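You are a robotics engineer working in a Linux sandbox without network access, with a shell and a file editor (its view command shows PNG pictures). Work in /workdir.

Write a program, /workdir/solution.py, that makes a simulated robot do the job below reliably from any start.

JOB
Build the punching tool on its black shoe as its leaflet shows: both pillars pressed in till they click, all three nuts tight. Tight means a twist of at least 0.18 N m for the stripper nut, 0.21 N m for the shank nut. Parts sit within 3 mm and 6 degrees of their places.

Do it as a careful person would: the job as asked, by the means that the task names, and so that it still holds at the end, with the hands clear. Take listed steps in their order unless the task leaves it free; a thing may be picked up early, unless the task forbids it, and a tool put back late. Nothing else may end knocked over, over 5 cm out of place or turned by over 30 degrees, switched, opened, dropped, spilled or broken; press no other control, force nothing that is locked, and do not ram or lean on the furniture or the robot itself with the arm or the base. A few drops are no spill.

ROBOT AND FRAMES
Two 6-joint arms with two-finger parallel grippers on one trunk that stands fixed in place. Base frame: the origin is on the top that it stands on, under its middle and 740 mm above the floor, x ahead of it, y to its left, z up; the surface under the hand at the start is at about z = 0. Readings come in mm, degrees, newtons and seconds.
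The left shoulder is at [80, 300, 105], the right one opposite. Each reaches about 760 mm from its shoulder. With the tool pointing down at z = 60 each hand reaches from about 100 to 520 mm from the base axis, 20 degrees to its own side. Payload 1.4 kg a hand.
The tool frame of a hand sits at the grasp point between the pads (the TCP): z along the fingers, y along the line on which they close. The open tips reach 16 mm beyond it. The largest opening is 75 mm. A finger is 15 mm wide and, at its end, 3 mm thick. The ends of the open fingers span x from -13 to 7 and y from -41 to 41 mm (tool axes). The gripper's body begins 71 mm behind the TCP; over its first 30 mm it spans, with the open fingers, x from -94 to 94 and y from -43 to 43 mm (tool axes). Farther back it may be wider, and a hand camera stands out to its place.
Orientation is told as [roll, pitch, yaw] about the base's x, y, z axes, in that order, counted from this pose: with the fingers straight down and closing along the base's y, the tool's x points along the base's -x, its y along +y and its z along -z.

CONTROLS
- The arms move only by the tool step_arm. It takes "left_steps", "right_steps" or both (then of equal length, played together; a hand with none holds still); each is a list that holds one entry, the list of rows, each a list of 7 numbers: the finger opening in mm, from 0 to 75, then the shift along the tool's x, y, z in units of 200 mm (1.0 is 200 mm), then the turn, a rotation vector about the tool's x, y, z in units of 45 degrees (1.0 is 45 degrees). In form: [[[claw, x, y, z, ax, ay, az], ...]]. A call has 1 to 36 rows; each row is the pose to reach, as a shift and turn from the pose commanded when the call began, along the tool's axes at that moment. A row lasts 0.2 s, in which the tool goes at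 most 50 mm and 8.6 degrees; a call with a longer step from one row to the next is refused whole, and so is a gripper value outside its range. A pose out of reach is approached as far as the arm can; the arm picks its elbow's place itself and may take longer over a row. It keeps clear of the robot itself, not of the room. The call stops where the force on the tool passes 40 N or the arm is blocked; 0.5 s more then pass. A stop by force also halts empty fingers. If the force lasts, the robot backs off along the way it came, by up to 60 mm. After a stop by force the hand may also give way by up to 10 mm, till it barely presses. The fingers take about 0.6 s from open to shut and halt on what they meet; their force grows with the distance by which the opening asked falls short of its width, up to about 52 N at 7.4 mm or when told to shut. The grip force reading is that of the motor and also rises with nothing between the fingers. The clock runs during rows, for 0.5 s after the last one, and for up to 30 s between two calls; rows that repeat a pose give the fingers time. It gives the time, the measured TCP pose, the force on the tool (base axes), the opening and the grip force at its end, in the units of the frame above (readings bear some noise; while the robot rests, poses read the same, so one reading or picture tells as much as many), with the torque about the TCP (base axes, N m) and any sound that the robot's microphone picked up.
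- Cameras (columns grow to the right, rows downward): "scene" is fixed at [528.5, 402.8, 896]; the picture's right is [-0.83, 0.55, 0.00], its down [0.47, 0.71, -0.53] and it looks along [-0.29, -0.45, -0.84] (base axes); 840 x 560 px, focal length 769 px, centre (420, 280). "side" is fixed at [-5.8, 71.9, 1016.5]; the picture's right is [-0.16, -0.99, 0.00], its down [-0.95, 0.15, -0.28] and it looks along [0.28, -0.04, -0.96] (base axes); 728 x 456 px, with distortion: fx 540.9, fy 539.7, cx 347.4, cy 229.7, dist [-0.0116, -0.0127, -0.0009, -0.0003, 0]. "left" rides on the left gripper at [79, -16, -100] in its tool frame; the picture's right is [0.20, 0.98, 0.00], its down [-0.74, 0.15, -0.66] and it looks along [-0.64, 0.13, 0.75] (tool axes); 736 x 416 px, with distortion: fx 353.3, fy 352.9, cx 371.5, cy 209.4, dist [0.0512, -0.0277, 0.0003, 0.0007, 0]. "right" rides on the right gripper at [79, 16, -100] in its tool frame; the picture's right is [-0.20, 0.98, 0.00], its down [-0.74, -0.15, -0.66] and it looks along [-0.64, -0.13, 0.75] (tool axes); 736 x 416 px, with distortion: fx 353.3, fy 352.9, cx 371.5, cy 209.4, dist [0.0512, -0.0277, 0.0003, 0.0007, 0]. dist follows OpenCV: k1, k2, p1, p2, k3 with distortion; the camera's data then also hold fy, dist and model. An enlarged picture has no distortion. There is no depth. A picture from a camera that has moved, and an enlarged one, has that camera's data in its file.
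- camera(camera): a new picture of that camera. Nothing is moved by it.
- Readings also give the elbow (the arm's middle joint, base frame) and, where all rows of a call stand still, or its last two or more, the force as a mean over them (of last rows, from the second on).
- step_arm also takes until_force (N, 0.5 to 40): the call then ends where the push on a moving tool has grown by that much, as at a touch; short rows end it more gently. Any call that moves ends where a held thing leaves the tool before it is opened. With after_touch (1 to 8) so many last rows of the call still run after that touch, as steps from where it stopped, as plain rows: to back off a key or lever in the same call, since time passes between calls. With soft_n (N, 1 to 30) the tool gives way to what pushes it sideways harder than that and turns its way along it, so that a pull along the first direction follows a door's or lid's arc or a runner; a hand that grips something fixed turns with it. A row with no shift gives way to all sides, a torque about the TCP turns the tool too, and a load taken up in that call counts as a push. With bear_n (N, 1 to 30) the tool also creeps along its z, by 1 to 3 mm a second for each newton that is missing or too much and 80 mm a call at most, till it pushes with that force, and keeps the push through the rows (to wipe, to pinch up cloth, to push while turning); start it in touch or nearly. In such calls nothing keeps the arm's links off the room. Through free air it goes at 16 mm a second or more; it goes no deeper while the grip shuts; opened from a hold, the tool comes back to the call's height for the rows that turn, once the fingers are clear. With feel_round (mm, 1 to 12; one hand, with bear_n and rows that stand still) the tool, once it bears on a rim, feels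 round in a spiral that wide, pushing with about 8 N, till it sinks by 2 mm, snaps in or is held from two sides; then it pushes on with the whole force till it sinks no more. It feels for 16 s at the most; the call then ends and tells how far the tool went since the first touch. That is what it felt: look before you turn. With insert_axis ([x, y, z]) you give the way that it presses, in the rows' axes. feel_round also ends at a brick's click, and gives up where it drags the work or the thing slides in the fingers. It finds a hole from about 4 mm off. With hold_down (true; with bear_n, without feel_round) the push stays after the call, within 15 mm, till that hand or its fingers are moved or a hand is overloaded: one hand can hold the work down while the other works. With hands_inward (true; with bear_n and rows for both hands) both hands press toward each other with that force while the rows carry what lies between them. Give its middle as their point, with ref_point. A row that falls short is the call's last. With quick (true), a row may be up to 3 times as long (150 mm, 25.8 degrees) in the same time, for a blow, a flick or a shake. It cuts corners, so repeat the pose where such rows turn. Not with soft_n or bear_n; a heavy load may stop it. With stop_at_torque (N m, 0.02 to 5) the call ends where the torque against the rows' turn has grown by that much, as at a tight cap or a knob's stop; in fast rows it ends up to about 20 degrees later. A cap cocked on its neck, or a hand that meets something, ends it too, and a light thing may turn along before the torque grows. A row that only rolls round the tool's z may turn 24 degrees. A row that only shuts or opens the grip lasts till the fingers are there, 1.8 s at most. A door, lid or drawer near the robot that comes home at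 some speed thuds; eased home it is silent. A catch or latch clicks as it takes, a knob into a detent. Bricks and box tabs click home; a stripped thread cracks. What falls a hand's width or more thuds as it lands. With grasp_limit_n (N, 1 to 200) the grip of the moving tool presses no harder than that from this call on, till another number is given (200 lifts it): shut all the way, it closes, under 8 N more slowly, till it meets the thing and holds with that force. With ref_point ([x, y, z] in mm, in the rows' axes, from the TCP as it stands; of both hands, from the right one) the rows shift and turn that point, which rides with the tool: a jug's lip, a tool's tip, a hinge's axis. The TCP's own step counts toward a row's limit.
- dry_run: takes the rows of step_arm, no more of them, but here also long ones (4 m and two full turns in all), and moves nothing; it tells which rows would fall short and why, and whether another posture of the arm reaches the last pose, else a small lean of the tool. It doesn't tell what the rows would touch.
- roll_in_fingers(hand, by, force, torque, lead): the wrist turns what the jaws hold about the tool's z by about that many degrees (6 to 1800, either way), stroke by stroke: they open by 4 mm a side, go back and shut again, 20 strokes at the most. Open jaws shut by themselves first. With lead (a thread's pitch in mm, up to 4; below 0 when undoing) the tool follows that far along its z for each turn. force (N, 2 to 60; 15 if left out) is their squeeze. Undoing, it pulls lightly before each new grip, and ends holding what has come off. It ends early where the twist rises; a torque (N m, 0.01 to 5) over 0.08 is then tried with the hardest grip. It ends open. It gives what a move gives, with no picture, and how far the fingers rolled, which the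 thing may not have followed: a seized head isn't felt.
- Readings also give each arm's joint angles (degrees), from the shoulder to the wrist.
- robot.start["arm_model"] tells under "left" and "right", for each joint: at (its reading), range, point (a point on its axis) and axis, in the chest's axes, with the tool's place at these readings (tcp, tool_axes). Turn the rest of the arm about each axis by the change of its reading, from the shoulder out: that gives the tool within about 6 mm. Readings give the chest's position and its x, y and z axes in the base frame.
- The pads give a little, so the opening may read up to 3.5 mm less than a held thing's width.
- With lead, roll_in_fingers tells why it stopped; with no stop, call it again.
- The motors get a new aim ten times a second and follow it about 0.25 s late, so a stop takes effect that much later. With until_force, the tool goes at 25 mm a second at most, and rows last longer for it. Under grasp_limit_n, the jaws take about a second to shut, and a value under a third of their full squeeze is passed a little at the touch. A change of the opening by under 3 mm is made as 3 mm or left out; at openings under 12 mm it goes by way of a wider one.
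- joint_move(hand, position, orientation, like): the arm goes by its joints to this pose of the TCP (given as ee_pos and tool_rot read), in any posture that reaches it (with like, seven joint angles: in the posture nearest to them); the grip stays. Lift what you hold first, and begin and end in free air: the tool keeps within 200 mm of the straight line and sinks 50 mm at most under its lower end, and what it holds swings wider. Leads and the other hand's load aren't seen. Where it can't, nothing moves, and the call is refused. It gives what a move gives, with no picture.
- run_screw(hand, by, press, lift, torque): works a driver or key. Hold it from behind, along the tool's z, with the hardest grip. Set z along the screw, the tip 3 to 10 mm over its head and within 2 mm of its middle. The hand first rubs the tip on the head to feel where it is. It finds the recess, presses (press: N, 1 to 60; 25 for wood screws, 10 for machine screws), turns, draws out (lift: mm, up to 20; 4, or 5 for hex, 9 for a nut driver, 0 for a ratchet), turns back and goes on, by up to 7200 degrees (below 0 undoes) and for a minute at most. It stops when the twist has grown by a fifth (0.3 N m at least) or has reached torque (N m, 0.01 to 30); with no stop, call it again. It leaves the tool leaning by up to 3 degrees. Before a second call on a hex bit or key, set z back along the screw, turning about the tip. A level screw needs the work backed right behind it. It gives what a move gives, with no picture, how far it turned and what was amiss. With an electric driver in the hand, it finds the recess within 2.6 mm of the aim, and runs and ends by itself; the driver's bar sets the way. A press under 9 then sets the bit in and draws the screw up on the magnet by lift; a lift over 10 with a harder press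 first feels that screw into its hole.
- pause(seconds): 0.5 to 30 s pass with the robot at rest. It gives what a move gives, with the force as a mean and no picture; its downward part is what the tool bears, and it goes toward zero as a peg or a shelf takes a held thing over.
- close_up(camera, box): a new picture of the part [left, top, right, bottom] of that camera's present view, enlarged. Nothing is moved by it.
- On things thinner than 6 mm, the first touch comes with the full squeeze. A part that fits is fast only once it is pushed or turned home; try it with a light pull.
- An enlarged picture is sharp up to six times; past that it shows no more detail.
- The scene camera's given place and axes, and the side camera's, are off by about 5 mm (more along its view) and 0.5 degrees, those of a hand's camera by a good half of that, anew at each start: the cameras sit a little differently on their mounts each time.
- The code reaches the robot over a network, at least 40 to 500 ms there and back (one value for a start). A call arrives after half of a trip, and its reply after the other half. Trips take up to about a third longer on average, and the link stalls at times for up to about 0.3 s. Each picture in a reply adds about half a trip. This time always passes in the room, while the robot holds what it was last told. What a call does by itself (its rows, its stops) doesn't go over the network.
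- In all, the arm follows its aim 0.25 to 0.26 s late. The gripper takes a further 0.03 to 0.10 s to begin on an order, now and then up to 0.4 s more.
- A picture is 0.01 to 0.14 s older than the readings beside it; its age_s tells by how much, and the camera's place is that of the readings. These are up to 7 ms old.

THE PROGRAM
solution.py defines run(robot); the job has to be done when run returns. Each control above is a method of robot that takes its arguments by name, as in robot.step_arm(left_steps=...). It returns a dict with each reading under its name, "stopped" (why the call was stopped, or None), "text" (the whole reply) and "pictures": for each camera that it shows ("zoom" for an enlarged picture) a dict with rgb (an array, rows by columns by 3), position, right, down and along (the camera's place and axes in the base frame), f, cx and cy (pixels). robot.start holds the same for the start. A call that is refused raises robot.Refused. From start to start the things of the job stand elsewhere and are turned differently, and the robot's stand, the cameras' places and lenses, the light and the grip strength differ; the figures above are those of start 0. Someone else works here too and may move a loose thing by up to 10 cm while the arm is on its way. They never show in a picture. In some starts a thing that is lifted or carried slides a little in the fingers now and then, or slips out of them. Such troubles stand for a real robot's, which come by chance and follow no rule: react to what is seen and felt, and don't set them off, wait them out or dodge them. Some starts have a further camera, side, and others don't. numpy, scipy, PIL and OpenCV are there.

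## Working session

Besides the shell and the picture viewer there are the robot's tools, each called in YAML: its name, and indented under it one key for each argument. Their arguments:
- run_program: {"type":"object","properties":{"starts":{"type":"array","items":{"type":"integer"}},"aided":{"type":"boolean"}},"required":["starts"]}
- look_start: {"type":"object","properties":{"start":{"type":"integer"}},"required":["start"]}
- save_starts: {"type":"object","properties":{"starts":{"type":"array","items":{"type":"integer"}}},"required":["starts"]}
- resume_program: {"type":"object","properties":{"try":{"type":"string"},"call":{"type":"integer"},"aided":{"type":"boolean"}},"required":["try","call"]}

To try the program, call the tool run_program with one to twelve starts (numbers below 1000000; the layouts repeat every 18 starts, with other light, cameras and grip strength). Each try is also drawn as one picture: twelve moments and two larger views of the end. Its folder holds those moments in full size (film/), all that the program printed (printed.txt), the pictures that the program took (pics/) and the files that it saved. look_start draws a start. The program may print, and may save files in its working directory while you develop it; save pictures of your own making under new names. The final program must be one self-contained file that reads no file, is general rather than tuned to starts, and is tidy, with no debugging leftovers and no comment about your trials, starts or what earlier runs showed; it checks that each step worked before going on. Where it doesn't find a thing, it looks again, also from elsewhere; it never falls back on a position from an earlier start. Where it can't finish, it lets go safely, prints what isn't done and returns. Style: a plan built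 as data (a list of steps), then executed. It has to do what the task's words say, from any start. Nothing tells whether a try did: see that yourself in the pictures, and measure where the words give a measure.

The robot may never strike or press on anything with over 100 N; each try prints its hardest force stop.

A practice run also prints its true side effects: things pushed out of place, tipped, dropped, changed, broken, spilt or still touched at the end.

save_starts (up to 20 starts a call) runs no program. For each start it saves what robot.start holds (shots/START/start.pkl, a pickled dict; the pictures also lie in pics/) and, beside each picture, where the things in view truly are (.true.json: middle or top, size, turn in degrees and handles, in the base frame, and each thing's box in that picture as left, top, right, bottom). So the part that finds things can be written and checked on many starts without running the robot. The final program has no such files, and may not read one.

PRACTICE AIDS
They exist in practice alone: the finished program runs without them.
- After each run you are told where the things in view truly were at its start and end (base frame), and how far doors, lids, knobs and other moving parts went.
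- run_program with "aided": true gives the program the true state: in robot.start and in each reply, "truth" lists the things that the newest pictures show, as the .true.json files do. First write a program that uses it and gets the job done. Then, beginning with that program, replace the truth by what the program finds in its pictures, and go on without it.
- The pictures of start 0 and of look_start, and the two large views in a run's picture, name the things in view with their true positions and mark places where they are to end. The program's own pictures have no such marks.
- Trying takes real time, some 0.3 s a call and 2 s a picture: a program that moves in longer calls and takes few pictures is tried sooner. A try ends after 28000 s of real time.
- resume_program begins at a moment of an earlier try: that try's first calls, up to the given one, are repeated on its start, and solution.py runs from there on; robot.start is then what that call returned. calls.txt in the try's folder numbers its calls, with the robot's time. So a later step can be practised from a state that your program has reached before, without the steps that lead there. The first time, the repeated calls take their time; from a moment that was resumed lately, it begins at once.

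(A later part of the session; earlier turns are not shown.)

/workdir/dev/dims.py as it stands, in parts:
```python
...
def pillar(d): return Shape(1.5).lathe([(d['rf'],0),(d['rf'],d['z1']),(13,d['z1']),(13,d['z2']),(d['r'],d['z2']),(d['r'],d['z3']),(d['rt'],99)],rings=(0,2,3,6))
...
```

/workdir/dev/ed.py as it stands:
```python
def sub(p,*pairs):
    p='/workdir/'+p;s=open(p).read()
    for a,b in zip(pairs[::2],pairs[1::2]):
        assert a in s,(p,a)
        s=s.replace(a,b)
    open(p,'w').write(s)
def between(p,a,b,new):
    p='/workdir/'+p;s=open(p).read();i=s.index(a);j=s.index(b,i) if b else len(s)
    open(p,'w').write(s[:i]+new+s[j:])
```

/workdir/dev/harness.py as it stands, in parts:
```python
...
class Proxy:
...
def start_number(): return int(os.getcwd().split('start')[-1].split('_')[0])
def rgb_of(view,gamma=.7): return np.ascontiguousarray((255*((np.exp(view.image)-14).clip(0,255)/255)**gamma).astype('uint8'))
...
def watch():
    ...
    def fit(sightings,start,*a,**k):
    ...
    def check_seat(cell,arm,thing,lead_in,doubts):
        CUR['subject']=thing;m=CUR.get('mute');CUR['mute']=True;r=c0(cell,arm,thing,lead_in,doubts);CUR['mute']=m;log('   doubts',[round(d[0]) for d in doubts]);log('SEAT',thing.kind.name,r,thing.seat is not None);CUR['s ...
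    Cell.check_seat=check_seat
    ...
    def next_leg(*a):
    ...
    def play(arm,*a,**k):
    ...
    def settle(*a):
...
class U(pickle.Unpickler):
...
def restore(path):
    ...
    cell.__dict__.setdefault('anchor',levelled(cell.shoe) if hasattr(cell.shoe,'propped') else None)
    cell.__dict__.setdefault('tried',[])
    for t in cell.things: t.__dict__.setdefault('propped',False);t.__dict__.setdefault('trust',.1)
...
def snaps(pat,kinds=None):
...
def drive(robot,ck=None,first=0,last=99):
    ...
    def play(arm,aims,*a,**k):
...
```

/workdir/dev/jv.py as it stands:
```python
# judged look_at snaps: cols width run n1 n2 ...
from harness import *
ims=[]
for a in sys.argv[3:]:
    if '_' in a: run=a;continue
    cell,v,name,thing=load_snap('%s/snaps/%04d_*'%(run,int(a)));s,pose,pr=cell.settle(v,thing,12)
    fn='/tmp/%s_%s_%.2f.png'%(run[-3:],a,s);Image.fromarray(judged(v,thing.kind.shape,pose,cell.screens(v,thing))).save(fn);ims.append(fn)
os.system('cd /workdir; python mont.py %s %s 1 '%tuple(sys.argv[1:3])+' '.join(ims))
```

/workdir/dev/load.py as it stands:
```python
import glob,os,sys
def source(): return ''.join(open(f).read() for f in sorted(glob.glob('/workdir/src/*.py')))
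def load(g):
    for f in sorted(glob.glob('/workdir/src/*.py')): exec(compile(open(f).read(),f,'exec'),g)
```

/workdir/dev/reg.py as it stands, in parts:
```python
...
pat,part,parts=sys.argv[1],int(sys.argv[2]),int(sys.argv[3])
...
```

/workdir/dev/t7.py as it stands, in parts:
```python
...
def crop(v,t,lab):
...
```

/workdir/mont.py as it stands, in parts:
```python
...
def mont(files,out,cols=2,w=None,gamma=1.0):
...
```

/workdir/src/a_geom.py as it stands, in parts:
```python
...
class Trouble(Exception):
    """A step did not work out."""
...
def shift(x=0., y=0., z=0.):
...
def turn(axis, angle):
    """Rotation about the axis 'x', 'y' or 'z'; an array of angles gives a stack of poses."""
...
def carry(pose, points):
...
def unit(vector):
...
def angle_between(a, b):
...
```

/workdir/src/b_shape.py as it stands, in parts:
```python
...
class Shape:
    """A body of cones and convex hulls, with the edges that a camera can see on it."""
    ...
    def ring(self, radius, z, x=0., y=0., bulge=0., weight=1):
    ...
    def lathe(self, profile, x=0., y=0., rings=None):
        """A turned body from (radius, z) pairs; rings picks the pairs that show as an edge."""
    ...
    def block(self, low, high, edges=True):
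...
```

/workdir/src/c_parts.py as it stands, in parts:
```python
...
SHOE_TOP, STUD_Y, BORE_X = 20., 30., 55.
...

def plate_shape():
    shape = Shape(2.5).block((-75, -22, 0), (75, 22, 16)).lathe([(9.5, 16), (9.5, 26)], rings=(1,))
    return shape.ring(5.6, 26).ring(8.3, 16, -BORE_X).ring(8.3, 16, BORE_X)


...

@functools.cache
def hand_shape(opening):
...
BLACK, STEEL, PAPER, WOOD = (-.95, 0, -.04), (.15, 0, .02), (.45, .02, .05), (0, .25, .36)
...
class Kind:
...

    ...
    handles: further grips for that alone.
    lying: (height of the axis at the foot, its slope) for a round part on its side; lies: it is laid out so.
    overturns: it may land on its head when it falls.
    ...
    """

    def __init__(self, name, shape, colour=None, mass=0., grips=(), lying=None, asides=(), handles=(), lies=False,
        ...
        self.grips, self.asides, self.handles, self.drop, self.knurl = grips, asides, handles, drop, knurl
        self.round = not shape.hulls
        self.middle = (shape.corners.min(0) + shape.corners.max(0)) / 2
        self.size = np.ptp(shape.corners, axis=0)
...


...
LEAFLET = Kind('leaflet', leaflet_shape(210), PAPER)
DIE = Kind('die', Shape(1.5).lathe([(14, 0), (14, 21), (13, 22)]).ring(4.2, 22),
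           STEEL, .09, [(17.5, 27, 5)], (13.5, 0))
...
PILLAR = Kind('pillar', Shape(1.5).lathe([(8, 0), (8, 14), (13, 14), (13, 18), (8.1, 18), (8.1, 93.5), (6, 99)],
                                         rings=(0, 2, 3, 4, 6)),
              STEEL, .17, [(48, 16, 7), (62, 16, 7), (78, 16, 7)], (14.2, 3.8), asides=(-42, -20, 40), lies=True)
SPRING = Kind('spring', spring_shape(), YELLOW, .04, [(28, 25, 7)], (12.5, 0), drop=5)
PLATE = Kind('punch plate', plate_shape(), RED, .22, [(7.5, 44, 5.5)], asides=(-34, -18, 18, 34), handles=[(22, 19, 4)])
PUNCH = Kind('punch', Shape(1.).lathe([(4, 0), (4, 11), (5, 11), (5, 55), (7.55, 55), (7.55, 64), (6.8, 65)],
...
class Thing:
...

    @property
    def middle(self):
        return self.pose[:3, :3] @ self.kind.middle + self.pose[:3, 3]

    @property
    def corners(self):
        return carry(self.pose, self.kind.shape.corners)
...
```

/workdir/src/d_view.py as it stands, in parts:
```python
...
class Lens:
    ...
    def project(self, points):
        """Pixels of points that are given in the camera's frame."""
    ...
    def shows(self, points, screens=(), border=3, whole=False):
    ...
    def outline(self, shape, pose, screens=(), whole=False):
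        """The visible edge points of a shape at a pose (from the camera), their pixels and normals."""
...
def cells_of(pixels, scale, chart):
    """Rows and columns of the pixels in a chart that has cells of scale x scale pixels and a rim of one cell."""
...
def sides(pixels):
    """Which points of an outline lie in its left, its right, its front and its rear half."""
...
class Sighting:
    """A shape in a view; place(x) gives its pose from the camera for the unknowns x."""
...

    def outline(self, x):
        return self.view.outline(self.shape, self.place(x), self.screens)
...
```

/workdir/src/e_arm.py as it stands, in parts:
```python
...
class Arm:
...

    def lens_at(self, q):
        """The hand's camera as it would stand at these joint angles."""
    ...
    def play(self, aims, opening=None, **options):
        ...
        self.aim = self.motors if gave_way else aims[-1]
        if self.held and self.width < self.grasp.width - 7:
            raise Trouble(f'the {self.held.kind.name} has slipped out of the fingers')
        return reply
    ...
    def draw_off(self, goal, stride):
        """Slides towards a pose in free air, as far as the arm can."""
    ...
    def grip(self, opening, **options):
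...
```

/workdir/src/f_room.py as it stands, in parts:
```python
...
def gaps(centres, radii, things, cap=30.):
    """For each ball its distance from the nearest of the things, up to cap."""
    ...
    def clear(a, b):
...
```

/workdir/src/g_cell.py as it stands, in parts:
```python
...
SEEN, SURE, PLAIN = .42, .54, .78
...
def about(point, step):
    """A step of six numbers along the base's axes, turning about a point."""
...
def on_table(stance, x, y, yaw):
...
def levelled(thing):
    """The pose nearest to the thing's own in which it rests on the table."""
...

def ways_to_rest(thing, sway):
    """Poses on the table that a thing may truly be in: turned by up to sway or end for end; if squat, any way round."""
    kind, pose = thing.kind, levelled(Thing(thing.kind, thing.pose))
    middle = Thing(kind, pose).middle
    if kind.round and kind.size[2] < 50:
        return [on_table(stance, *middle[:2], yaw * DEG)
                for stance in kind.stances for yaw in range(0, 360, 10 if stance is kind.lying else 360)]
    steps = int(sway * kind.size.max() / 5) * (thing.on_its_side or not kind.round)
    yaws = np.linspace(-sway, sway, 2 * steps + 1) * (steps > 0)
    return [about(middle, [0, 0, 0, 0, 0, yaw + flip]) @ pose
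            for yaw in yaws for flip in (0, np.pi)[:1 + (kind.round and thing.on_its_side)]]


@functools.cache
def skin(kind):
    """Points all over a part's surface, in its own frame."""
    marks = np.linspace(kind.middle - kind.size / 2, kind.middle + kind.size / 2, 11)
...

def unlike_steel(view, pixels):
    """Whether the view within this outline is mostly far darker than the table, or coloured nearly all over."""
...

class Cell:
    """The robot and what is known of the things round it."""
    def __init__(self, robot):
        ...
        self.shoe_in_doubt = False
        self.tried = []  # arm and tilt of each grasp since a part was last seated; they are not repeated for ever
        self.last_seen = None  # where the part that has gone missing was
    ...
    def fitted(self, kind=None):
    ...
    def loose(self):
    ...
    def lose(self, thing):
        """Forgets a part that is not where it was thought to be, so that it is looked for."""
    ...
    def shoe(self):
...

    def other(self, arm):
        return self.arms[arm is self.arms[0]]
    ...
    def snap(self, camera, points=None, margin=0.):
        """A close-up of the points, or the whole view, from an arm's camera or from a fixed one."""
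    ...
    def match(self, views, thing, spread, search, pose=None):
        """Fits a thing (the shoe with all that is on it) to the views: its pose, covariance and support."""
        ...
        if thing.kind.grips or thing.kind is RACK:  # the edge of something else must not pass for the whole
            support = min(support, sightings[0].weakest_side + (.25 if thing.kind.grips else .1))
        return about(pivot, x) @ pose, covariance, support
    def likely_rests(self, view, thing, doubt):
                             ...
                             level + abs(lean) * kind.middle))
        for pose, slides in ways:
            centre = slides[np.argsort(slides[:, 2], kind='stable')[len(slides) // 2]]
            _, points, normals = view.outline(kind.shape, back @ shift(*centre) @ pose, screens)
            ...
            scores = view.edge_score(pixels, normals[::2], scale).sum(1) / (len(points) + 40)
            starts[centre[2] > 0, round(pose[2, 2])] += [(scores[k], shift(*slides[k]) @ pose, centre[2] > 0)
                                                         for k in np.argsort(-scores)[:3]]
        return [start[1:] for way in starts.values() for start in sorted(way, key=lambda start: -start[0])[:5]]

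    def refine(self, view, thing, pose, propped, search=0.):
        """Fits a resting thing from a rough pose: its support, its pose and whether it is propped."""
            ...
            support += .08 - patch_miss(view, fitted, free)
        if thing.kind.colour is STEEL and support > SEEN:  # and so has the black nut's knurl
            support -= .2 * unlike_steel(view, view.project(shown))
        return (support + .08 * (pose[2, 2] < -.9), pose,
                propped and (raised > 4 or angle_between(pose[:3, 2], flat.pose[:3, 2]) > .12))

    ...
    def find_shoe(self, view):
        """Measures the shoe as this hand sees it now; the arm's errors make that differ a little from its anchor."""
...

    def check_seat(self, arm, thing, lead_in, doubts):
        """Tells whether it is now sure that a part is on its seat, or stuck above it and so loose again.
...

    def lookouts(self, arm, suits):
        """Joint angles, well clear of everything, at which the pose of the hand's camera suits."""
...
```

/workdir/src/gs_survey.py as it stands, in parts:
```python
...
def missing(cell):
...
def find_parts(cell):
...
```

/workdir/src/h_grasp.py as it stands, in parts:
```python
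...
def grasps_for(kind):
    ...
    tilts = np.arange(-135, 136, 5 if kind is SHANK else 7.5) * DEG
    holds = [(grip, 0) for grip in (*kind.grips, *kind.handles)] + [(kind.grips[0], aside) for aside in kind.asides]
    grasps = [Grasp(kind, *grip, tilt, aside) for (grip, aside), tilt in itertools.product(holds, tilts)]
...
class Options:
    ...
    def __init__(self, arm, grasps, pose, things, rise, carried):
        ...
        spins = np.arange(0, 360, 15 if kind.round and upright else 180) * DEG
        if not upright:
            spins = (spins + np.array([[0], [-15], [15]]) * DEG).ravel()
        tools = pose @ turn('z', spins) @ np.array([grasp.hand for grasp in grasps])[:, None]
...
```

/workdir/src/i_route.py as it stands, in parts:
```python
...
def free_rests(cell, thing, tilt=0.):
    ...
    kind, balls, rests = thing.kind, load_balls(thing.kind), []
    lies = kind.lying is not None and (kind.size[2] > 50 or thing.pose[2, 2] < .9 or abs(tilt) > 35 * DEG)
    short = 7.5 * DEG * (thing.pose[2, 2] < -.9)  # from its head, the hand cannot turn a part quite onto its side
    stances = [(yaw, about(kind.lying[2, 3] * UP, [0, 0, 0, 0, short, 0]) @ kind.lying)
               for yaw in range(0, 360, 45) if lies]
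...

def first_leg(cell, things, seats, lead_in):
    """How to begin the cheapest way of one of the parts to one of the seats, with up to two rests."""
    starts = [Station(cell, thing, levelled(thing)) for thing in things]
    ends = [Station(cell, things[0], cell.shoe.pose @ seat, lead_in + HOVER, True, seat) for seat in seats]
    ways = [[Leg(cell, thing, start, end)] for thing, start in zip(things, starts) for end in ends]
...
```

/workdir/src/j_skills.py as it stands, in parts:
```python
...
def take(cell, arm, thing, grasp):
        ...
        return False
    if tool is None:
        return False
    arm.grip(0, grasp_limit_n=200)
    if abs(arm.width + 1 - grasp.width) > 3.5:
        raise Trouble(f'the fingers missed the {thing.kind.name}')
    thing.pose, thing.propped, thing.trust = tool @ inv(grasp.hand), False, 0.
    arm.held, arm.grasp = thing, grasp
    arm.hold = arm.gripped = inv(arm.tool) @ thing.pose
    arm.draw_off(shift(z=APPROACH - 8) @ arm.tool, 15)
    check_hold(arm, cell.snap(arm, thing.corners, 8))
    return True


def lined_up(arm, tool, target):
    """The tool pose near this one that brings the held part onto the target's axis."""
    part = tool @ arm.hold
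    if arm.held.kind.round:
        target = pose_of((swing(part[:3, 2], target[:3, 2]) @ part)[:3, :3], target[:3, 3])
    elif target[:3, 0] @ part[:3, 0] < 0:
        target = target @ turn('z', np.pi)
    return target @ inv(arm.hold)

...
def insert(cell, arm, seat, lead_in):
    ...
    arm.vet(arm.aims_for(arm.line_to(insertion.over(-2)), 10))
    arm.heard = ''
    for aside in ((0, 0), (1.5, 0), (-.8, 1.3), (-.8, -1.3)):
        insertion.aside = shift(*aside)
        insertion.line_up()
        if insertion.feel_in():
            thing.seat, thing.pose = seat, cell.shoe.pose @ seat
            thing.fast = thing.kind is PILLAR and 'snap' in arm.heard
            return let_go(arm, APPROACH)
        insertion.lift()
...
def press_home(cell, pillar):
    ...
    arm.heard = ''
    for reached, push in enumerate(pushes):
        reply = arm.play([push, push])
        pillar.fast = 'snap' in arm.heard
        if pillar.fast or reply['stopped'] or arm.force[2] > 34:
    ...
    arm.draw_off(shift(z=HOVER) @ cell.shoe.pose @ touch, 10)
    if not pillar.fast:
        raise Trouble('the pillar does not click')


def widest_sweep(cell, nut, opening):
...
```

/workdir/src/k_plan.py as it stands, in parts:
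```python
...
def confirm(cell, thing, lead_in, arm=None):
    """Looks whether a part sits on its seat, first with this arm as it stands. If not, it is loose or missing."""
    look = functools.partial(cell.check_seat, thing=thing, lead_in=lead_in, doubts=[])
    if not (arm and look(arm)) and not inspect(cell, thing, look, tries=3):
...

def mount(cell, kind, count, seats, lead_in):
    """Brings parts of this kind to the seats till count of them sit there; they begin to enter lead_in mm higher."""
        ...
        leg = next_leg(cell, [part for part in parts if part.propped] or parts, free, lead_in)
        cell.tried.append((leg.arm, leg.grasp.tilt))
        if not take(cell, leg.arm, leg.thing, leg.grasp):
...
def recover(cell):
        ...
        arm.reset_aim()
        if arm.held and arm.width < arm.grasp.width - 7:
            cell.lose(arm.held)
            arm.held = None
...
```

```bash
cd /workdir; cat > /tmp/e.py <<'E'
from ed import *
between('src/g_cell.py','    def check_seat','    def lookouts','''    def check_seat(self, arm, thing, lead_in, looks):
        """Tells whether it is now sure that a part is on its seat, or stuck above it and so loose again.

        One view may be unclear or mistake the height, so looks collects each one's evidence, rise and line of sight.
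        """
        view = self.snap(arm, np.vstack([self.shoe.corners, thing.corners]), 6)
        self.find_shoe(view)
        leans = [0] if thing.kind.round else np.array([0, -8, 8, -16, 16, -24, 24]) / thing.kind.size[0]
        starts = [thing.pose @ shift(z=rise) @ turn('y', lean)
                  for rise in range(0, lead_in + 6, 4) for lean in leans if abs(lean) * STUD_Y <= rise]
        fits = [self.match([view], thing, [.7, .7, 2, .015, .015, .015], 0, start) for start in starts]
        rises = np.array([pose[2, 3] - thing.pose[2, 3] for pose, _, _ in fits])
        rises[rises < 3.5] = 0
        best = np.argmax([support for _, _, support in fits] - .15 * (rises > 0))
        (pose, _, support), sight = fits[best], thing.middle - view.pose[:3, 3]
        alike = [evidence for evidence, rise, way in looks
                 if abs(rise - rises[best]) < 3.5 + rises[best] / 9 and angle_between(sight, way) > 20 * DEG]
        looks.append((support - .35, rises[best], sight))
        sure = looks[-1][0] + sum(alike) > .27 and (bool(alike) or not rises[best])
        if sure and rises[best]:
            thing.pose, thing.seat, thing.propped = pose, None, True
        return sure

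''')
sub('src/g_cell.py','''        self.tried = []''','''        self.seats = []  # the seats on the shoe that are now to be filled
        self.tried = []''',
'''        if thing.kind.colour is STEEL and support > SEEN:  # and so has the black nut's knurl
            support -= .2 * unlike_steel(view, view.project(shown))
        return (support + .08 * (pose[2, 2] < -.9), pose,
''','''        if thing.kind.grips and support > SEEN - .08:
            support -= .2 * off_colour(view, view.project(shown), thing.kind.colour) + .3 * self.in_the_solid(fitted)
        return (support + (.08 if thing.kind.round else -.04) * (pose[2, 2] < -.5), pose,
''','''    def refine(self''','''    def in_the_solid(self, part):
        """Whether a part would stick in the shoe or in what is fitted, other than on the way to its seat."""
        if any(norm((self.shoe.pose @ seat)[:2, 3] - part.middle[:2]) < 8 for seat in self.seats):
            return False
        return any((gaps(carry(one.pose, skin(one.kind)), 0., [other]) < -5.5).sum() > 2
                   for solid in [self.shoe, *self.fitted()] for one, other in ((part, solid), (solid, part)))

    def refine(self''','''        for pose, slides in ways:
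''','''        if thing.propped and kind.round and kind.size[2] < 50:  # tipped into a hole or a corner
            ways += [(on_table(turn('y', tip * DEG) @ shift(*-kind.middle), *thing.middle[:2], yaw * DEG),
                      level + thing.middle[2] * UP) for tip in (30, 55, 125, 150) for yaw in range(0, 360, 15)]
        for pose, slides in ways:
''','''starts[centre[2] > 0, round(pose[2, 2])]''','''starts[centre[2] > 0, int(2.2 * pose[2, 2])]''',
'''[(scores[k], shift(*slides[k]) @ pose, centre[2] > 0)
                                                         for k in np.argsort(-scores)[:3]]''','''[
                (scores[k], shift(*slides[k]) @ pose, centre[2] > 0) for k in np.argsort(-scores)[:3]]''')
between('src/g_cell.py','def unlike_steel','class Cell:','''def off_colour(view, pixels, colour):
    """Whether the view within this outline belies a black or steel part, by being coloured or, for steel, dark."""
    tints = view.tints()[cells_of(.7 * pixels + .3 * pixels.mean(0), 1, view.image)]
    coloured = np.mean(norm(tints[:, 1:], axis=1) > norm(WOOD) / 2)
    if colour is STEEL:
        return coloured > .85 or np.median(tints[:, 0]) < BLACK[0] / 2
    return colour is BLACK and coloured > .3


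''')
between('src/g_cell.py','def ways_to_rest','@functools.cache','''def ways_to_rest(thing, sway):
    """Poses on the table that a thing may truly be in: turned by up to sway or reversed; if squat, any way round."""
    kind, pose = thing.kind, levelled(Thing(thing.kind, thing.pose))
    middle = Thing(kind, pose).middle
    if kind.round and kind.size[2] < 50:
        return [on_table(stance, *middle[:2], yaw * DEG)
                for stance in kind.stances for yaw in range(0, 360, 10 if stance is kind.lying else 360)]
    poses = [pose]
    if kind.round and thing.on_its_side or kind.overturns:
        poses.append(pose @ about(kind.middle, [0, 0, 0, np.pi, 0, 0]))
    steps = int(sway * kind.size.max() / 5) * (thing.on_its_side or not kind.round)
    return [about(middle, [0, 0, 0, 0, 0, yaw]) @ levelled(Thing(kind, pose))
            for yaw in np.linspace(-sway, sway, 2 * steps + 1) * (steps > 0) for pose in poses]


''')
sub('src/c_parts.py','''        self.round = not shape.hulls
''','''        self.round, self.overturns = not shape.hulls, overturns
''','''[(7.5, 44, 5.5)], asides=(-34, -18, 18, 34), handles=[(22, 19, 4)])''','''[(7.5, 44, 5.5)], (75, 0),
             asides=(-64, -34, -18, 18, 34, 64), handles=[(22, 19, 4)], overturns=True)''','for a round part on its side;','for a part on its side;')
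sub('src/h_grasp.py','        if not upright:\n','        if kind.round and not upright:\n')
sub('src/i_route.py','''    lies = kind.lying is not None and (kind.size[2] > 50 or thing.pose[2, 2] < .9 or abs(tilt) > 35 * DEG)
    short = 7.5 * DEG * (thing.pose[2, 2] < -.9)  # from its head, the hand cannot turn a part quite onto its side
''','''    lies, short = kind.overturns and thing.pose[2, 2] < -.5, 0.
    if kind.round:
        lies = kind.size[2] > 50 or thing.pose[2, 2] < .9 or abs(tilt) > 35 * DEG
        short = 7.5 * DEG * (thing.pose[2, 2] < -.9)  # from its head, the hand cannot turn it quite onto its side
''')
between('src/j_skills.py','''    arm.grip(0, grasp_limit_n=200)
    if abs(arm.width + 1''','def lined_up','''    arm.grip(0, grasp_limit_n=200)
    if abs(arm.width + .6 - grasp.width) > 2.2:
        raise Trouble(f'the fingers missed the {thing.kind.name}')
    thing.pose, propped = tool @ inv(grasp.hand), thing.propped
    arm.held, arm.grasp, thing.propped, thing.trust = thing, grasp, False, 0.
    arm.hold = arm.gripped = inv(arm.tool) @ thing.pose
    try:
        arm.draw_off(shift(z=APPROACH - 8) @ arm.tool, 15)
        check_hold(arm, cell.snap(arm, thing.corners, 8))
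    except Trouble:
        if not arm.has_lost_hold:  # what it holds is stuck, or is not as expected, so it is put back
            arm.draw_off(shift(z=1) @ tool, 10)
            thing.propped = propped
            let_go(arm, APPROACH)
        raise
    return True


''')
sub('src/j_skills.py','''    arm.heard = ''
    for aside in''','''    for aside in''','''            thing.fast = thing.kind is PILLAR and 'snap' in arm.heard
''','','''    arm.heard = ''
    for reached, push in enumerate(pushes):
        reply = arm.play([push, push])
        pillar.fast = 'snap' in arm.heard
        if pillar.fast or''','''    for reached, push in enumerate(pushes):
        reply = arm.play([push, push])
        if cell.clicked or''','''    if not pillar.fast:
        raise Trouble('the pillar does not click')''','''    if not cell.clicked:
        raise Trouble('the pillar does not click')''','''    if tool is None:
        return False
''','''    if tool is None:
        return False
    arm.heard = cell.other(arm).heard = ''
''')
sub('src/g_cell.py','''    def other(self, arm):''','''    @property
    def clicked(self):
        """Whether something has snapped in since a part was last picked up."""
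        return any('snap' in arm.heard for arm in self.arms)

    def other(self, arm):''')
sub('src/e_arm.py','''        if self.held and self.width < self.grasp.width - 7:
''','''        if self.has_lost_hold:
''','''    def lens_at(self''','''    @property
    def has_lost_hold(self):
        return self.held and self.width < self.grasp.width - 7

    def lens_at(self''')
sub('src/k_plan.py','''        if arm.held and arm.width < arm.grasp.width - 7:
''','''        if arm.has_lost_hold:
''','doubts=[]','looks=[]','''        if not pillar.fast:
            press_home(cell, pillar)
        pillar.seat = shift(*pillar.seat[:2, 3], height)
''','''        if not pillar.fast and not cell.clicked:
            press_home(cell, pillar)
        pillar.seat, pillar.fast = shift(*pillar.seat[:2, 3], height), True
''')
between('src/k_plan.py','def mount(','''        cell.tried.append''','''def look_on_seats(cell, kind, lead_in):
    """A part that went missing over a seat may have fallen right onto it."""
    for seat in cell.seats:
        thing = Thing(kind, cell.shoe.pose @ seat)
        if kind in missing(cell) and norm((thing.middle - cell.last_seen)[:2]) < 35:
            thing.seat = seat
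            cell.things.append(thing)
            try:
                confirm(cell, thing, lead_in)
            except Trouble:
                cell.lose(thing)
                raise


def mount(cell, kind, count, seats, lead_in):
    """Brings parts of this kind to the seats till count of them sit there; they begin to enter lead_in mm higher."""
    for thing in cell.fitted(kind) if len(cell.fitted(kind)) == count else ():
        confirm(cell, thing, lead_in)
    for _ in range(15):
        cell.seats = [seat for seat in seats
                      if not any(np.allclose(seat[:2, 3], thing.seat[:2, 3]) for thing in cell.fitted(kind))]
        look_on_seats(cell, kind, lead_in)
        if len(cell.fitted(kind)) == count:
            return cell.tried.clear()
        find_parts(cell)
        parts = [thing for thing in cell.loose() if thing.kind is kind]
        leg = next_leg(cell, [part for part in parts if part.propped] or parts, lead_in)
''')
sub('src/i_route.py','things, seats, lead_in','things, lead_in','for seat in seats]','for seat in cell.seats]')
sub('dev/harness.py',"cell.__dict__.setdefault('tried',[])","cell.__dict__.setdefault('tried',[]);cell.__dict__.setdefault('seats',[])","[round(d[0]) for d in doubts]","[(round(float(d[0])+.35,2),round(d[1])) for d in doubts]")
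E
dev/py /tmp/e.py; grep -h "heard" runs/05[467]*/log.txt | sed -E 's/.*heard: //' | cut -c1-70 | sort | uniq -c
(dev/py /workdir/dev/reg.py '05[47]*' 0 2 & dev/py /workdir/dev/reg.py '05[47]*' 1 2; wait); dev/py /workdir/dev/reg2.py
```

```text
     36 snap
     13 thud
      1 thud | stopped in row 5 (right hand): the held thing left the tool; th
      1 thud | stopped in row 7 (right hand): the held thing left the tool; th
shank nut 79 59 old 0.87 new 0.86 min 0.34 time 0.7 max 2.4
punch plate 38 38 old 0.74 new 0.75 min 0.57 time 0.5 max 2.3
stripper nut 72 70 old 0.82 new 0.82 min 0.57 time 1.3 max 3.2
stripper bar 40 40 old 0.80 new 0.80 min 0.53 time 0.2 max 0.2
pillar 126 98 old 0.80 new 0.81 min 0.56 time 0.6 max 1.1
spring 90 81 old 0.77 new 0.77 min 0.40 time 1.0 max 2.6
die 39 38 old 0.86 new 0.87 min 0.63 time 0.6 max 1.3
rack 42 40 old 0.76 new 0.75 min 0.58 time 0.2 max 0.3
punch 58 44 old 0.88 new 0.88 min 0.76 time 0.2 max 0.8
133 693 spring 0.72 T  -> 0.40 P 63
133 755 spring 0.63 T  -> 0.46 P 54
101 144 pillar 0.43 F  -> 0.70  3
124 173 die 0.49 F P -> 0.77 P 7
144 111 pillar 0.8 T  -> 0.56  10
144 720 shank nut 0.7 T P -> 0.43 P 19
144 749 shank nut 0.63 T  -> 0.51 P 26
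144 752 shank nut 0.64 T  -> 0.34  0
144 885 shank nut 0.55 T  -> 0.48  13
```

```bash
cd /workdir; cat > /tmp/t.py <<'E'
from harness import *
r0=Cell.refine;L=[]
def refine(*a): r=r0(*a);L.append((r[0]-.08*a[4],r[1][2,2]));return r
Cell.refine=refine;M=[]
for f,cell,v,name,t in snaps('05[3467]*/snaps/*_look_at.pkl',[PLATE]):
    L.clear();cell.settle(v,t,12);up=max(s for s,z in L if z>0);dn=max(s for s,z in L if z<0)
    if max(up,dn)>.5:
        M.append(up-dn)
        if up-dn<.1: print(f[9:23],round(up,2),round(dn,2))
print(np.percentile(M,[0,10,50]))
E
dev/py /tmp/t.py; dev/py /workdir/dev/jv.py 3 520 057_start124 173 182 236 057_start123 616 622 057_start144 745
```

```text
92/snaps/0109_ 0.56 0.73
100/snaps/0107 0.68 0.59
100/snaps/0555 0.68 0.66
120/snaps/0836 0.38 0.54
120/snaps/0857 0.27 0.75
120/snaps/0925 0.38 0.75
120/snaps/0938 0.44 0.77
121/snaps/0482 0.78 0.68
122/snaps/1035 0.84 0.8
122/snaps/1053 0.83 0.83
125/snaps/0653 0.6 0.56
123/snaps/0616 0.64 0.81
123/snaps/0622 0.53 0.61
125/snaps/0563 0.65 0.61
128/snaps/0570 0.72 0.62
[-0.48  0.02  0.24]
```

View /workdir/pics/m.png

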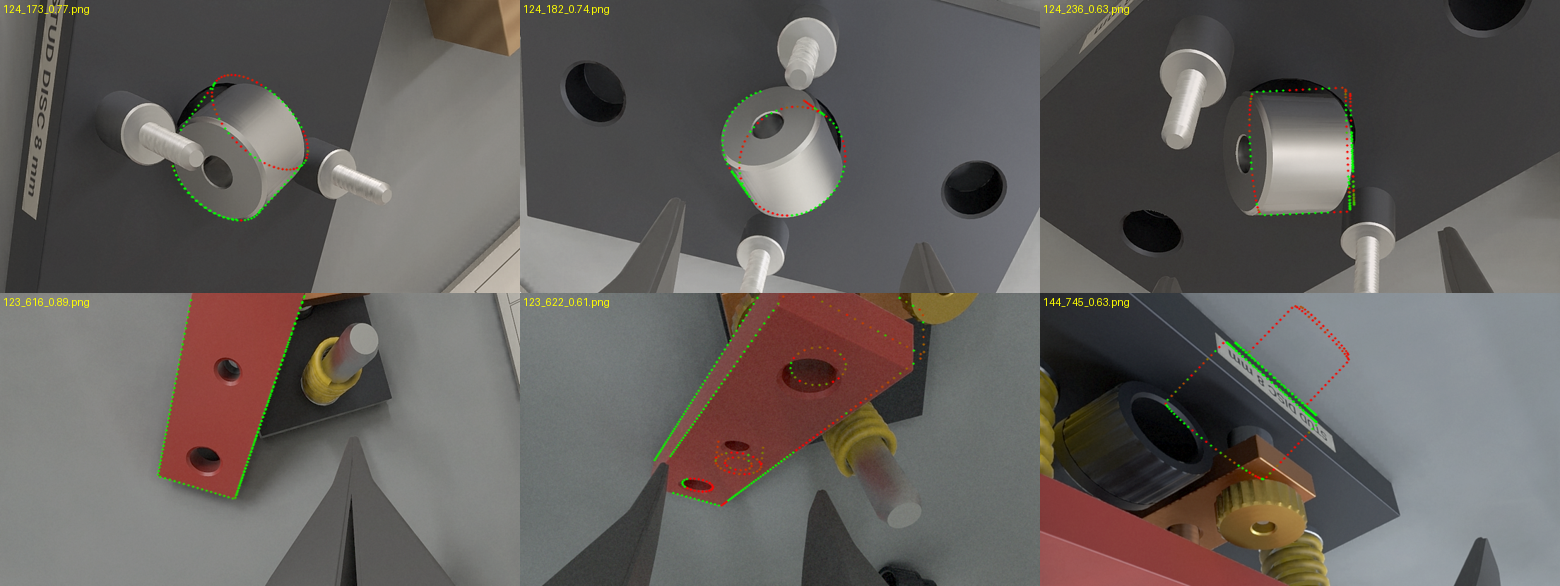

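```bash
cd /workdir; cat > /tmp/t.py <<'E'
from harness import *
ims=[]
for run in ('056_start123','057_start123','056_start128','056_start124'):
  for f,cell,v,name,t in snaps(run+'/snaps/0[12]*_look_at.pkl',[DIE]):
    s,p,pr=cell.settle(v,t,12);c=unit(v.pose[:3,3]-t.middle)@p[:3,2]
    if s>.6 and abs(p[2,2])<.5: ims.append((c,f[:3]+f[9:23],round(s,2),rgb_of(v),cell,p))
ims.sort(key=lambda i:i[0]);print([(round(i[0],2),)+i[1:3] for i in ims[:6]])
out=[i[3] for i in ims[:2]]
p=[i for i in ims if i[1].startswith('056123')][0][5]
for f,cell,v,name,t in snaps('056_start123/snaps/0[12]*.pkl'):
    n=int(f[19:23]);m=Thing(DIE,p).middle;a=carry(inv(v.pose),m[None])
    if n>205 and v.shows(a,border=30)[0] and unit(v.pose[:3,3]-m)@p[:3,2]<-.3:
        c=np.rint(v.project(a)[0]).astype(int);r=int(30*v.f/a[0,2]);out.append(np.array(Image.fromarray(rgb_of(v)).crop((*(c-[r*1.5,r]),*(c+[r*1.5,r])))))
mont(out[:6],'/workdir/pics/m.png',3,420)
E
dev/py /tmp/t.py
```

```text
[(np.float64(-0.68), '056123/snaps/0249', np.float64(0.86)), (np.float64(-0.5), '056123/snaps/0203', np.float64(0.82)), (np.float64(-0.46), '056124/snaps/0203', np.float64(0.77)), (np.float64(-0.45), '056124/snaps/0179', np.float64(0.76)), (np.float64(-0.4), '056123/snaps/0214', np.float64(0.87)), (np.float64(-0.4), '056123/snaps/0246', np.float64(0.7))]
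```

View /workdir/pics/m.png

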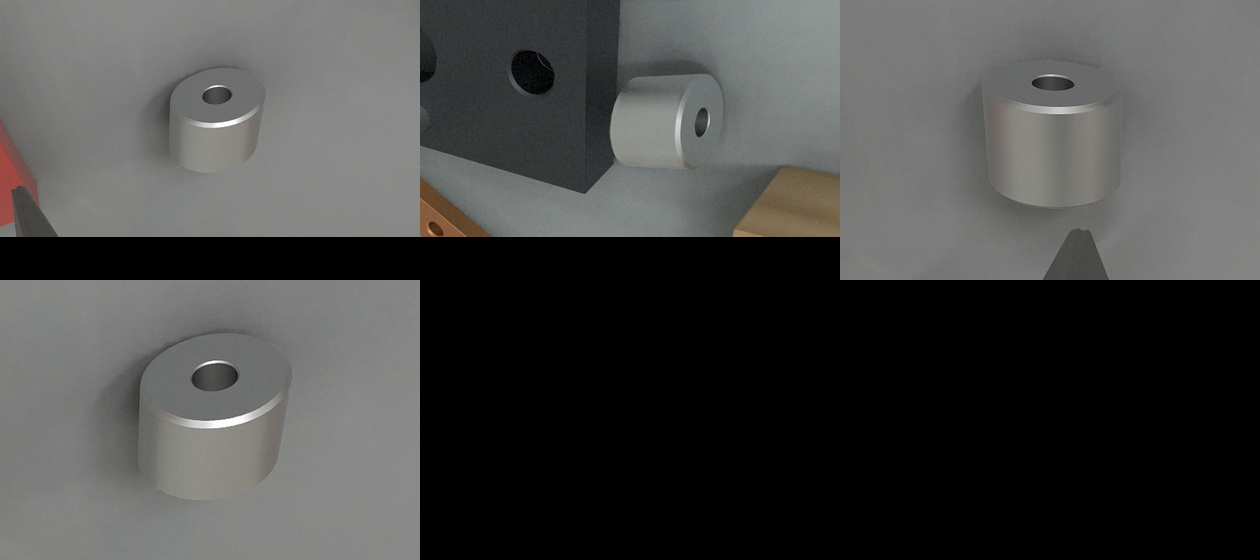

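```bash
cd /workdir; cat > /tmp/e.py <<'E'
from ed import *
sub('src/c_parts.py','''lathe([(14, 0), (14, 21), (13, 22)]).ring(4.2, 22),''','''lathe([(13, 0), (14, 1), (14, 21), (13, 22)]).ring(4.2, 0).ring(4.2, 22),''',
'''def plate_shape():
    shape = Shape(2.5).block((-75, -22, 0), (75, 22, 16)).lathe([(9.5, 16), (9.5, 26)], rings=(1,))
    return shape.ring(5.6, 26).ring(8.3, 16, -BORE_X).ring(8.3, 16, BORE_X)
''','''def boss_shape():
    return Shape(2.5).lathe([(9.5, 16), (9.5, 26)], rings=(1,))


def plate_shape():
    shape = boss_shape().block((-75, -22, 0), (75, 22, 16)).ring(5.6, 26).ring(5.2, 0)
    for z, x in itertools.product((0, 16), (-BORE_X, BORE_X)):
        shape.ring(8.3, z, x)
    return shape
''')
between('src/d_view.py','    @property\n    def weakest_side','    def outline(self, x)','''    def even_support(self, leeway):
        """The support, cut down where it rests on edges that fall together, or on one half of the outline."""
        if not self.support:
            return 0.
        weights = 1 / KDTree(self.places).query_ball_point(self.places, 1.3, return_length=True)
        halves = [np.average(self.hits[side], weights=weights[side]) + leeway for side in sides(self.places)]
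        return min(self.support, np.average(self.hits, weights=weights) + .06, *halves)

''')
sub('src/g_cell.py','sightings[0].weakest_side + (.25 if thing.kind.grips else .1))','sightings[0].even_support(.25 if thing.kind.grips else .1))',
'''        return (support + (.08 if thing.kind.round else -.04) * (pose[2, 2] < -.5), pose,
                propped and (raised > 4 or angle_between(pose[:3, 2], flat.pose[:3, 2]) > .12))
''','''        if thing.kind.overturns and pose[2, 2] < -.5:
            support += .08 - (.6 * boss_on_top(view, pose, screens) if thing.kind is PLATE else 0)
        return support, pose, propped and (raised > 4 or angle_between(pose[:3, 2], flat.pose[:3, 2]) > .12)
''','''class Cell:''','''def boss_on_top(view, pose, screens):
    """How well the view shows a boss on a plate that seems to lie upside down at this pose."""
    flipped = inv(view.pose) @ pose @ shift(z=16) @ turn('x', np.pi)
    sighting = Sighting(view, boss_shape(), screens, lambda x: flipped @ shift(*x))
    fit([sighting], np.zeros(3), [2, 2, 2], 4)
    return sighting.support if sighting.count > 15 else .5


class Cell:''','''level + thing.middle[2] * UP) for tip in (30, 55, 125, 150) for yaw in range(0, 360, 15)]''','''level + thing.middle[2] * UP)
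                     for tip in (30, 55, 125, 150)[:2 + 2 * kind.overturns] for yaw in range(0, 360, 15)]''')
E
dev/py /tmp/e.py; cat > /tmp/t.py <<'E'
from harness import *
r0=Cell.refine;L=[]
def refine(*a): r=r0(*a);L.append((r[0]-.08*a[4],r[1][2,2]));return r
Cell.refine=refine;M=[]
for f,cell,v,name,t in snaps('05[3467]*/snaps/*_look_at.pkl',[PLATE]):
    L.clear();cell.settle(v,t,16);up=max(s for s,z in L if z>0);dn=max(s for s,z in L if z<0)
    if max(up,dn)>.5:
        M.append(up-dn)
        if up-dn<.15: print(f[9:23],round(up,2),round(dn,2))
print(np.percentile(M,[0,10,50]))
E
dev/py /tmp/t.py & dev/py /workdir/dev/jv.py 3 400 057_start124 173 182 236; wait
(dev/py /workdir/dev/reg.py '05[47]*' 0 2 & dev/py /workdir/dev/reg.py '05[47]*' 1 2; wait); dev/py /workdir/dev/reg2.py
```

```text
120/snaps/0836 0.38 0.52
120/snaps/0842 0.41 0.5
120/snaps/0857 0.4 0.62
120/snaps/0925 0.35 0.53
120/snaps/0938 0.39 0.64
123/snaps/0616 0.64 0.69
[-0.25  0.25  0.56]
shank nut 79 59 old 0.87 new 0.85 min 0.34 time 0.7 max 2.4
punch plate 38 38 old 0.74 new 0.74 min 0.56 time 0.7 max 3.1
stripper nut 72 70 old 0.82 new 0.82 min 0.57 time 1.3 max 3.4
stripper bar 40 40 old 0.80 new 0.80 min 0.53 time 0.2 max 0.3
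pillar 126 98 old 0.80 new 0.81 min 0.53 time 0.6 max 1.2
spring 90 81 old 0.77 new 0.76 min 0.29 time 1.0 max 2.2
die 39 38 old 0.86 new 0.87 min 0.66 time 0.6 max 1.4
rack 42 40 old 0.76 new 0.75 min 0.58 time 0.3 max 0.3
punch 58 44 old 0.88 new 0.88 min 0.76 time 0.2 max 0.8
123 524 spring 0.6 T  -> 0.54  1
133 693 spring 0.72 T  -> 0.31 P 60
133 755 spring 0.63 T  -> 0.29  1
101 144 pillar 0.43 F  -> 0.70  3
124 173 die 0.49 F P -> 0.66 P 7
144 111 pillar 0.8 T  -> 0.53  10
144 720 shank nut 0.7 T P -> 0.42 P 18
144 730 shank nut 0.57 T P -> 0.50 P 11
144 749 shank nut 0.63 T  -> 0.39  8
144 752 shank nut 0.64 T  -> 0.34  0
144 885 shank nut 0.55 T  -> 0.46  19
```

View /workdir/pics/m.png

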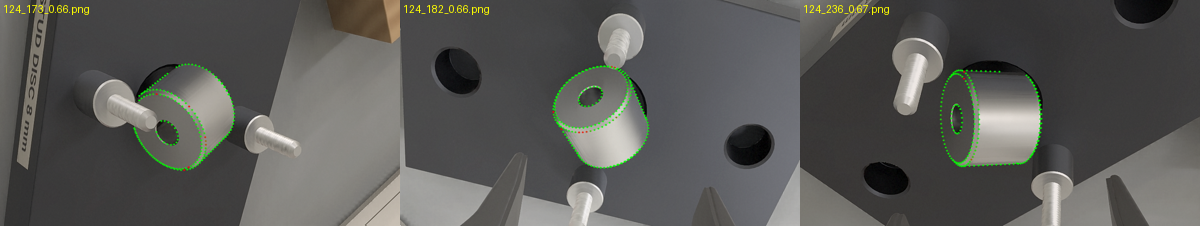

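```bash
cd /workdir; cat > /tmp/e.py <<'E'
from ed import *
sub('src/g_cell.py','(.6 * boss_on_top(view, pose, screens) if','(max(0, boss_on_top(view, pose, screens) - .25) if')
E
dev/py /tmp/e.py; cat > solution.py <<'E'
import sys;sys.path.insert(0,'/workdir/dev')
from harness import *
def run(robot):
    s=start_number();n,last={123:(598,15),124:(155,3),133:(670,14),144:(705,17)}[s]
    drive(robot,ck='057_start%d/ck/%04d_trouble.pkl'%(s,n),last=last)
E
```

```text
(no output)
```

resume_program:
  try: "057_start123"
  call: 598

```text
start 123: the program ran to its end; ended at 1236 s after 130 calls; force stops 0; side effects: none; picture: runs/058_start123/film.png
truly, at the start (base frame, mm): die shoe middle [346.0, -54.0, 28.0], turned -93.0 degrees; die spring middle [235.0, 124.0, 22.0], turned -121.0 degrees; die spring middle [453.0, 70.0, 22.0], turned -26.0 degrees; round die middle [333.0, 93.0, 11.0], turned -177.0 degrees; stripper bar middle [450.0, -71.0, 5.0], turned 147.0 degrees; punch plate middle [208.0, -239.0, 13.0], turned -34.0 degrees; round punch middle [400.0, 145.0, 37.0], turned -90.0 degrees; guide pillar middle [263.0, -98.0, 11.0], turned -32.0 degrees; stripper nut middle [459.0, -182.0, 7.0], turned 129.0 degrees; guide pillar middle [209.0, -45.0, 11.0], turned 79.0 degrees; stripper nut middle [261.0, -39.0, 7.0], turned -13.0 degrees; shank nut middle [385.0, -295.0, 15.0], turned 145.0 degrees; round stone middle [384.0, 322.0, 10.0], turned -90.0 degrees; hexagon stone middle [386.0, 378.0, 9.0], turned -76.0 degrees; small round stone middle [332.0, 350.0, 9.0], turned -90.0 degrees; hexagon stone middle [278.0, 320.0, 9.0], turned -50.0 degrees
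truly, at the end (base frame, mm): die shoe middle [345.0, -54.0, 28.0], turned -93.0 degrees; die spring middle [343.0, -109.0, 46.0], turned -137.0 degrees; die spring middle [348.0, 1.0, 46.0], turned -29.0 degrees; round die middle [345.0, -54.0, 21.0], turned 29.0 degrees; stripper bar middle [345.0, -55.0, 39.0], turned 87.0 degrees; punch plate middle [346.0, -54.0, 81.0], turned -93.0 degrees; round punch middle [400.0, 145.0, 37.0], turned -90.0 degrees; guide pillar middle [343.0, -109.0, 55.0], turned -169.0 degrees; stripper nut middle [315.0, -53.0, 51.0], turned 130.0 degrees; guide pillar middle [348.0, 1.0, 55.0], turned -169.0 degrees; stripper nut middle [375.0, -56.0, 51.0], turned -38.0 degrees; shank nut middle [385.0, -295.0, 15.0], turned 145.0 degrees; hexagon stone middle [278.0, 320.0, 9.0], turned -50.0 degrees; small round stone middle [332.0, 350.0, 9.0], turned -90.0 degrees; hexagon stone middle [386.0, 378.0, 9.0], turned -76.0 degrees; round stone middle [384.0, 322.0, 10.0], turned -90.0 degrees
! 14 671 watch.<locals>.check_seat() got an unexpected keyword argument 'looks' mount/confirm
! 14 677 watch.<locals>.check_seat() got an unexpected keyword argument 'looks' mount/confirm/inspect
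! 14 694 watch.<locals>.check_seat() got an unexpected keyword argument 'looks' mount/confirm/inspect
! 14 700 watch.<locals>.check_seat() got an unexpected keyword argument 'looks' mount/confirm/inspect
! 14 706 watch.<locals>.check_seat() got an unexpected keyword argument 'looks' mount/confirm/inspect
! 14 712 watch.<locals>.check_seat() got an unexpected keyword argument 'looks' mount/confirm/inspect
! 14 718 watch.<locals>.check_seat() got an unexpected keyword argument 'looks' mount/confirm/inspect
! 14 724 watch.<locals>.check_seat() got an unexpected keyword argument 'looks' mount/confirm/inspect
GAVE UP at 14 slide the punch plate onto the pillars
```

resume_program:
  try: "057_start124"
  call: 155

```text
start 124: the program ran to its end; ended at 349 s after 89 calls; force stops 0; side effects: none; picture: runs/059_start124/film.png
truly, at the start (base frame, mm): die shoe middle [340.0, -19.0, 28.0], turned 134.0 degrees; die spring middle [394.0, 294.0, 22.0], turned -177.0 degrees; die spring middle [114.0, 207.0, 22.0], turned 88.0 degrees; round die middle [276.0, 136.0, 11.0], turned 115.0 degrees; stripper bar middle [205.0, -46.0, 5.0], turned -34.0 degrees; punch plate middle [141.0, -147.0, 13.0], turned 13.0 degrees; round punch middle [350.0, 145.0, 37.0], turned -90.0 degrees; guide pillar middle [164.0, 79.0, 11.0], turned 93.0 degrees; stripper nut middle [417.0, -185.0, 7.0], turned -41.0 degrees; guide pillar middle [112.0, 123.0, 11.0], turned 21.0 degrees; stripper nut middle [306.0, -206.0, 7.0], turned 143.0 degrees; shank nut middle [-4.0, -101.0, 15.0], turned -93.0 degrees; round stone middle [334.0, 322.0, 10.0], turned -90.0 degrees; hexagon stone middle [336.0, 378.0, 9.0], turned -76.0 degrees; small round stone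 middle [282.0, 350.0, 9.0], turned -90.0 degrees; hexagon stone middle [228.0, 320.0, 9.0], turned -50.0 degrees
truly, at the end (base frame, mm): die shoe middle [340.0, -19.0, 28.0], turned 134.0 degrees; die spring middle [394.0, 294.0, 22.0], turned -177.0 degrees; die spring middle [114.0, 207.0, 22.0], turned 88.0 degrees; round die middle [339.0, -20.0, 29.0], turned 133.0 degrees; stripper bar middle [205.0, -46.0, 5.0], turned -34.0 degrees; punch plate middle [141.0, -147.0, 13.0], turned 13.0 degrees; round punch middle [350.0, 145.0, 37.0], turned -90.0 degrees; guide pillar middle [164.0, 79.0, 11.0], turned 93.0 degrees; stripper nut middle [417.0, -185.0, 7.0], turned -41.0 degrees; guide pillar middle [112.0, 123.0, 11.0], turned 21.0 degrees; stripper nut middle [306.0, -206.0, 7.0], turned 143.0 degrees; shank nut middle [-4.0, -101.0, 15.0], turned -93.0 degrees; square stone middle [230.0, 380.0, 9.0], turned -70.0 degrees; hexagon stone middle [228.0, 320.0, 9.0], turned -50.0 degrees; small round stone middle [282.0, 350.0, 9.0], turned -90.0 degrees; hexagon stone middle [336.0, 378.0, 9.0], turned -76.0 degrees
! 2 161 watch.<locals>.check_seat() got an unexpected keyword argument 'looks' mount/look_on_seats/confirm/inspect
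! 2 167 watch.<locals>.check_seat() got an unexpected keyword argument 'looks' mount/confirm/inspect
! 2 210 watch.<locals>.check_seat() got an unexpected keyword argument 'looks' mount/confirm/inspect
! 2 216 watch.<locals>.check_seat() got an unexpected keyword argument 'looks' mount/confirm/inspect
! 2 222 watch.<locals>.check_seat() got an unexpected keyword argument 'looks' mount/confirm/inspect
! 2 228 watch.<locals>.check_seat() got an unexpected keyword argument 'looks' mount/confirm/inspect
! 2 234 watch.<locals>.check_seat() got an unexpected keyword argument 'looks' mount/confirm/inspect
! 2 240 watch.<locals>.check_seat() got an unexpected keyword argument 'looks' mount/confirm/inspect
GAVE UP at 2 set the die into the shoe
```

resume_program:
  try: "057_start133"
  call: 670

```text
start 133: the program ran to its end; ended at 1336 s after 66 calls; force stops 0; side effects: none; picture: runs/060_start133/film.png
truly, at the start (base frame, mm): die shoe middle [179.0, 35.0, 28.0], turned -5.0 degrees; die spring middle [332.0, 62.0, 22.0], turned -141.0 degrees; die spring middle [277.0, 264.0, 22.0], turned -126.0 degrees; round die middle [293.0, -22.0, 11.0], turned -81.0 degrees; stripper bar middle [323.0, -381.0, 5.0], turned 121.0 degrees; punch plate middle [309.0, -208.0, 13.0], turned 100.0 degrees; round punch middle [400.0, 145.0, 37.0], turned -90.0 degrees; guide pillar middle [436.0, 153.0, 11.0], turned -92.0 degrees; stripper nut middle [417.0, -103.0, 7.0], turned -108.0 degrees; guide pillar middle [336.0, 249.0, 11.0], turned 8.0 degrees; stripper nut middle [135.0, -197.0, 7.0], turned -138.0 degrees; shank nut middle [89.0, -134.0, 15.0], turned 129.0 degrees; round stone middle [384.0, 322.0, 10.0], turned -90.0 degrees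; hexagon stone middle [386.0, 378.0, 9.0], turned -76.0 degrees; small round stone middle [332.0, 350.0, 9.0], turned -90.0 degrees; hexagon stone middle [278.0, 320.0, 9.0], turned -50.0 degrees
truly, at the end (base frame, mm): die shoe middle [179.0, 35.0, 28.0], turned -5.0 degrees; die spring middle [124.0, 41.0, 46.0], turned 3.0 degrees; die spring middle [234.0, 30.0, 46.0], turned 35.0 degrees; round die middle [179.0, 35.0, 21.0], turned 140.0 degrees; stripper bar middle [179.0, 35.0, 39.0], turned 175.0 degrees; punch plate middle [309.0, -208.0, 13.0], turned 100.0 degrees; round punch middle [400.0, 145.0, 37.0], turned -90.0 degrees; guide pillar middle [124.0, 40.0, 55.0], turned -82.0 degrees; stripper nut middle [176.0, 6.0, 51.0], turned -129.0 degrees; guide pillar middle [234.0, 31.0, 55.0], turned -176.0 degrees; stripper nut middle [181.0, 65.0, 51.0], turned -148.0 degrees; shank nut middle [89.0, -134.0, 15.0], turned 129.0 degrees; hexagon stone middle [278.0, 320.0, 9.0], turned -50.0 degrees; square stone middle [280.0, 380.0, 9.0], turned -70.0 degrees; small round stone middle [332.0, 350.0, 9.0], turned -90.0 degrees; round stone middle [384.0, 322.0, 10.0], turned -90.0 degrees
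! 13 678 watch.<locals>.check_seat() got an unexpected keyword argument 'looks' mount/look_on_seats/confirm/inspect
! 13 684 watch.<locals>.check_seat() got an unexpected keyword argument 'looks' mount/confirm/inspect
! 13 702 watch.<locals>.check_seat() got an unexpected keyword argument 'looks' mount/confirm/inspect
! 13 708 watch.<locals>.check_seat() got an unexpected keyword argument 'looks' mount/confirm/inspect
! 13 714 watch.<locals>.check_seat() got an unexpected keyword argument 'looks' mount/confirm/inspect
! 13 720 watch.<locals>.check_seat() got an unexpected keyword argument 'looks' mount/confirm/inspect
! 13 726 watch.<locals>.check_seat() got an unexpected keyword argument 'looks' mount/confirm/inspect
! 13 732 watch.<locals>.check_seat() got an unexpected keyword argument 'looks' mount/confirm/inspect
GAVE UP at 13 slip the second spring over its pillar
```

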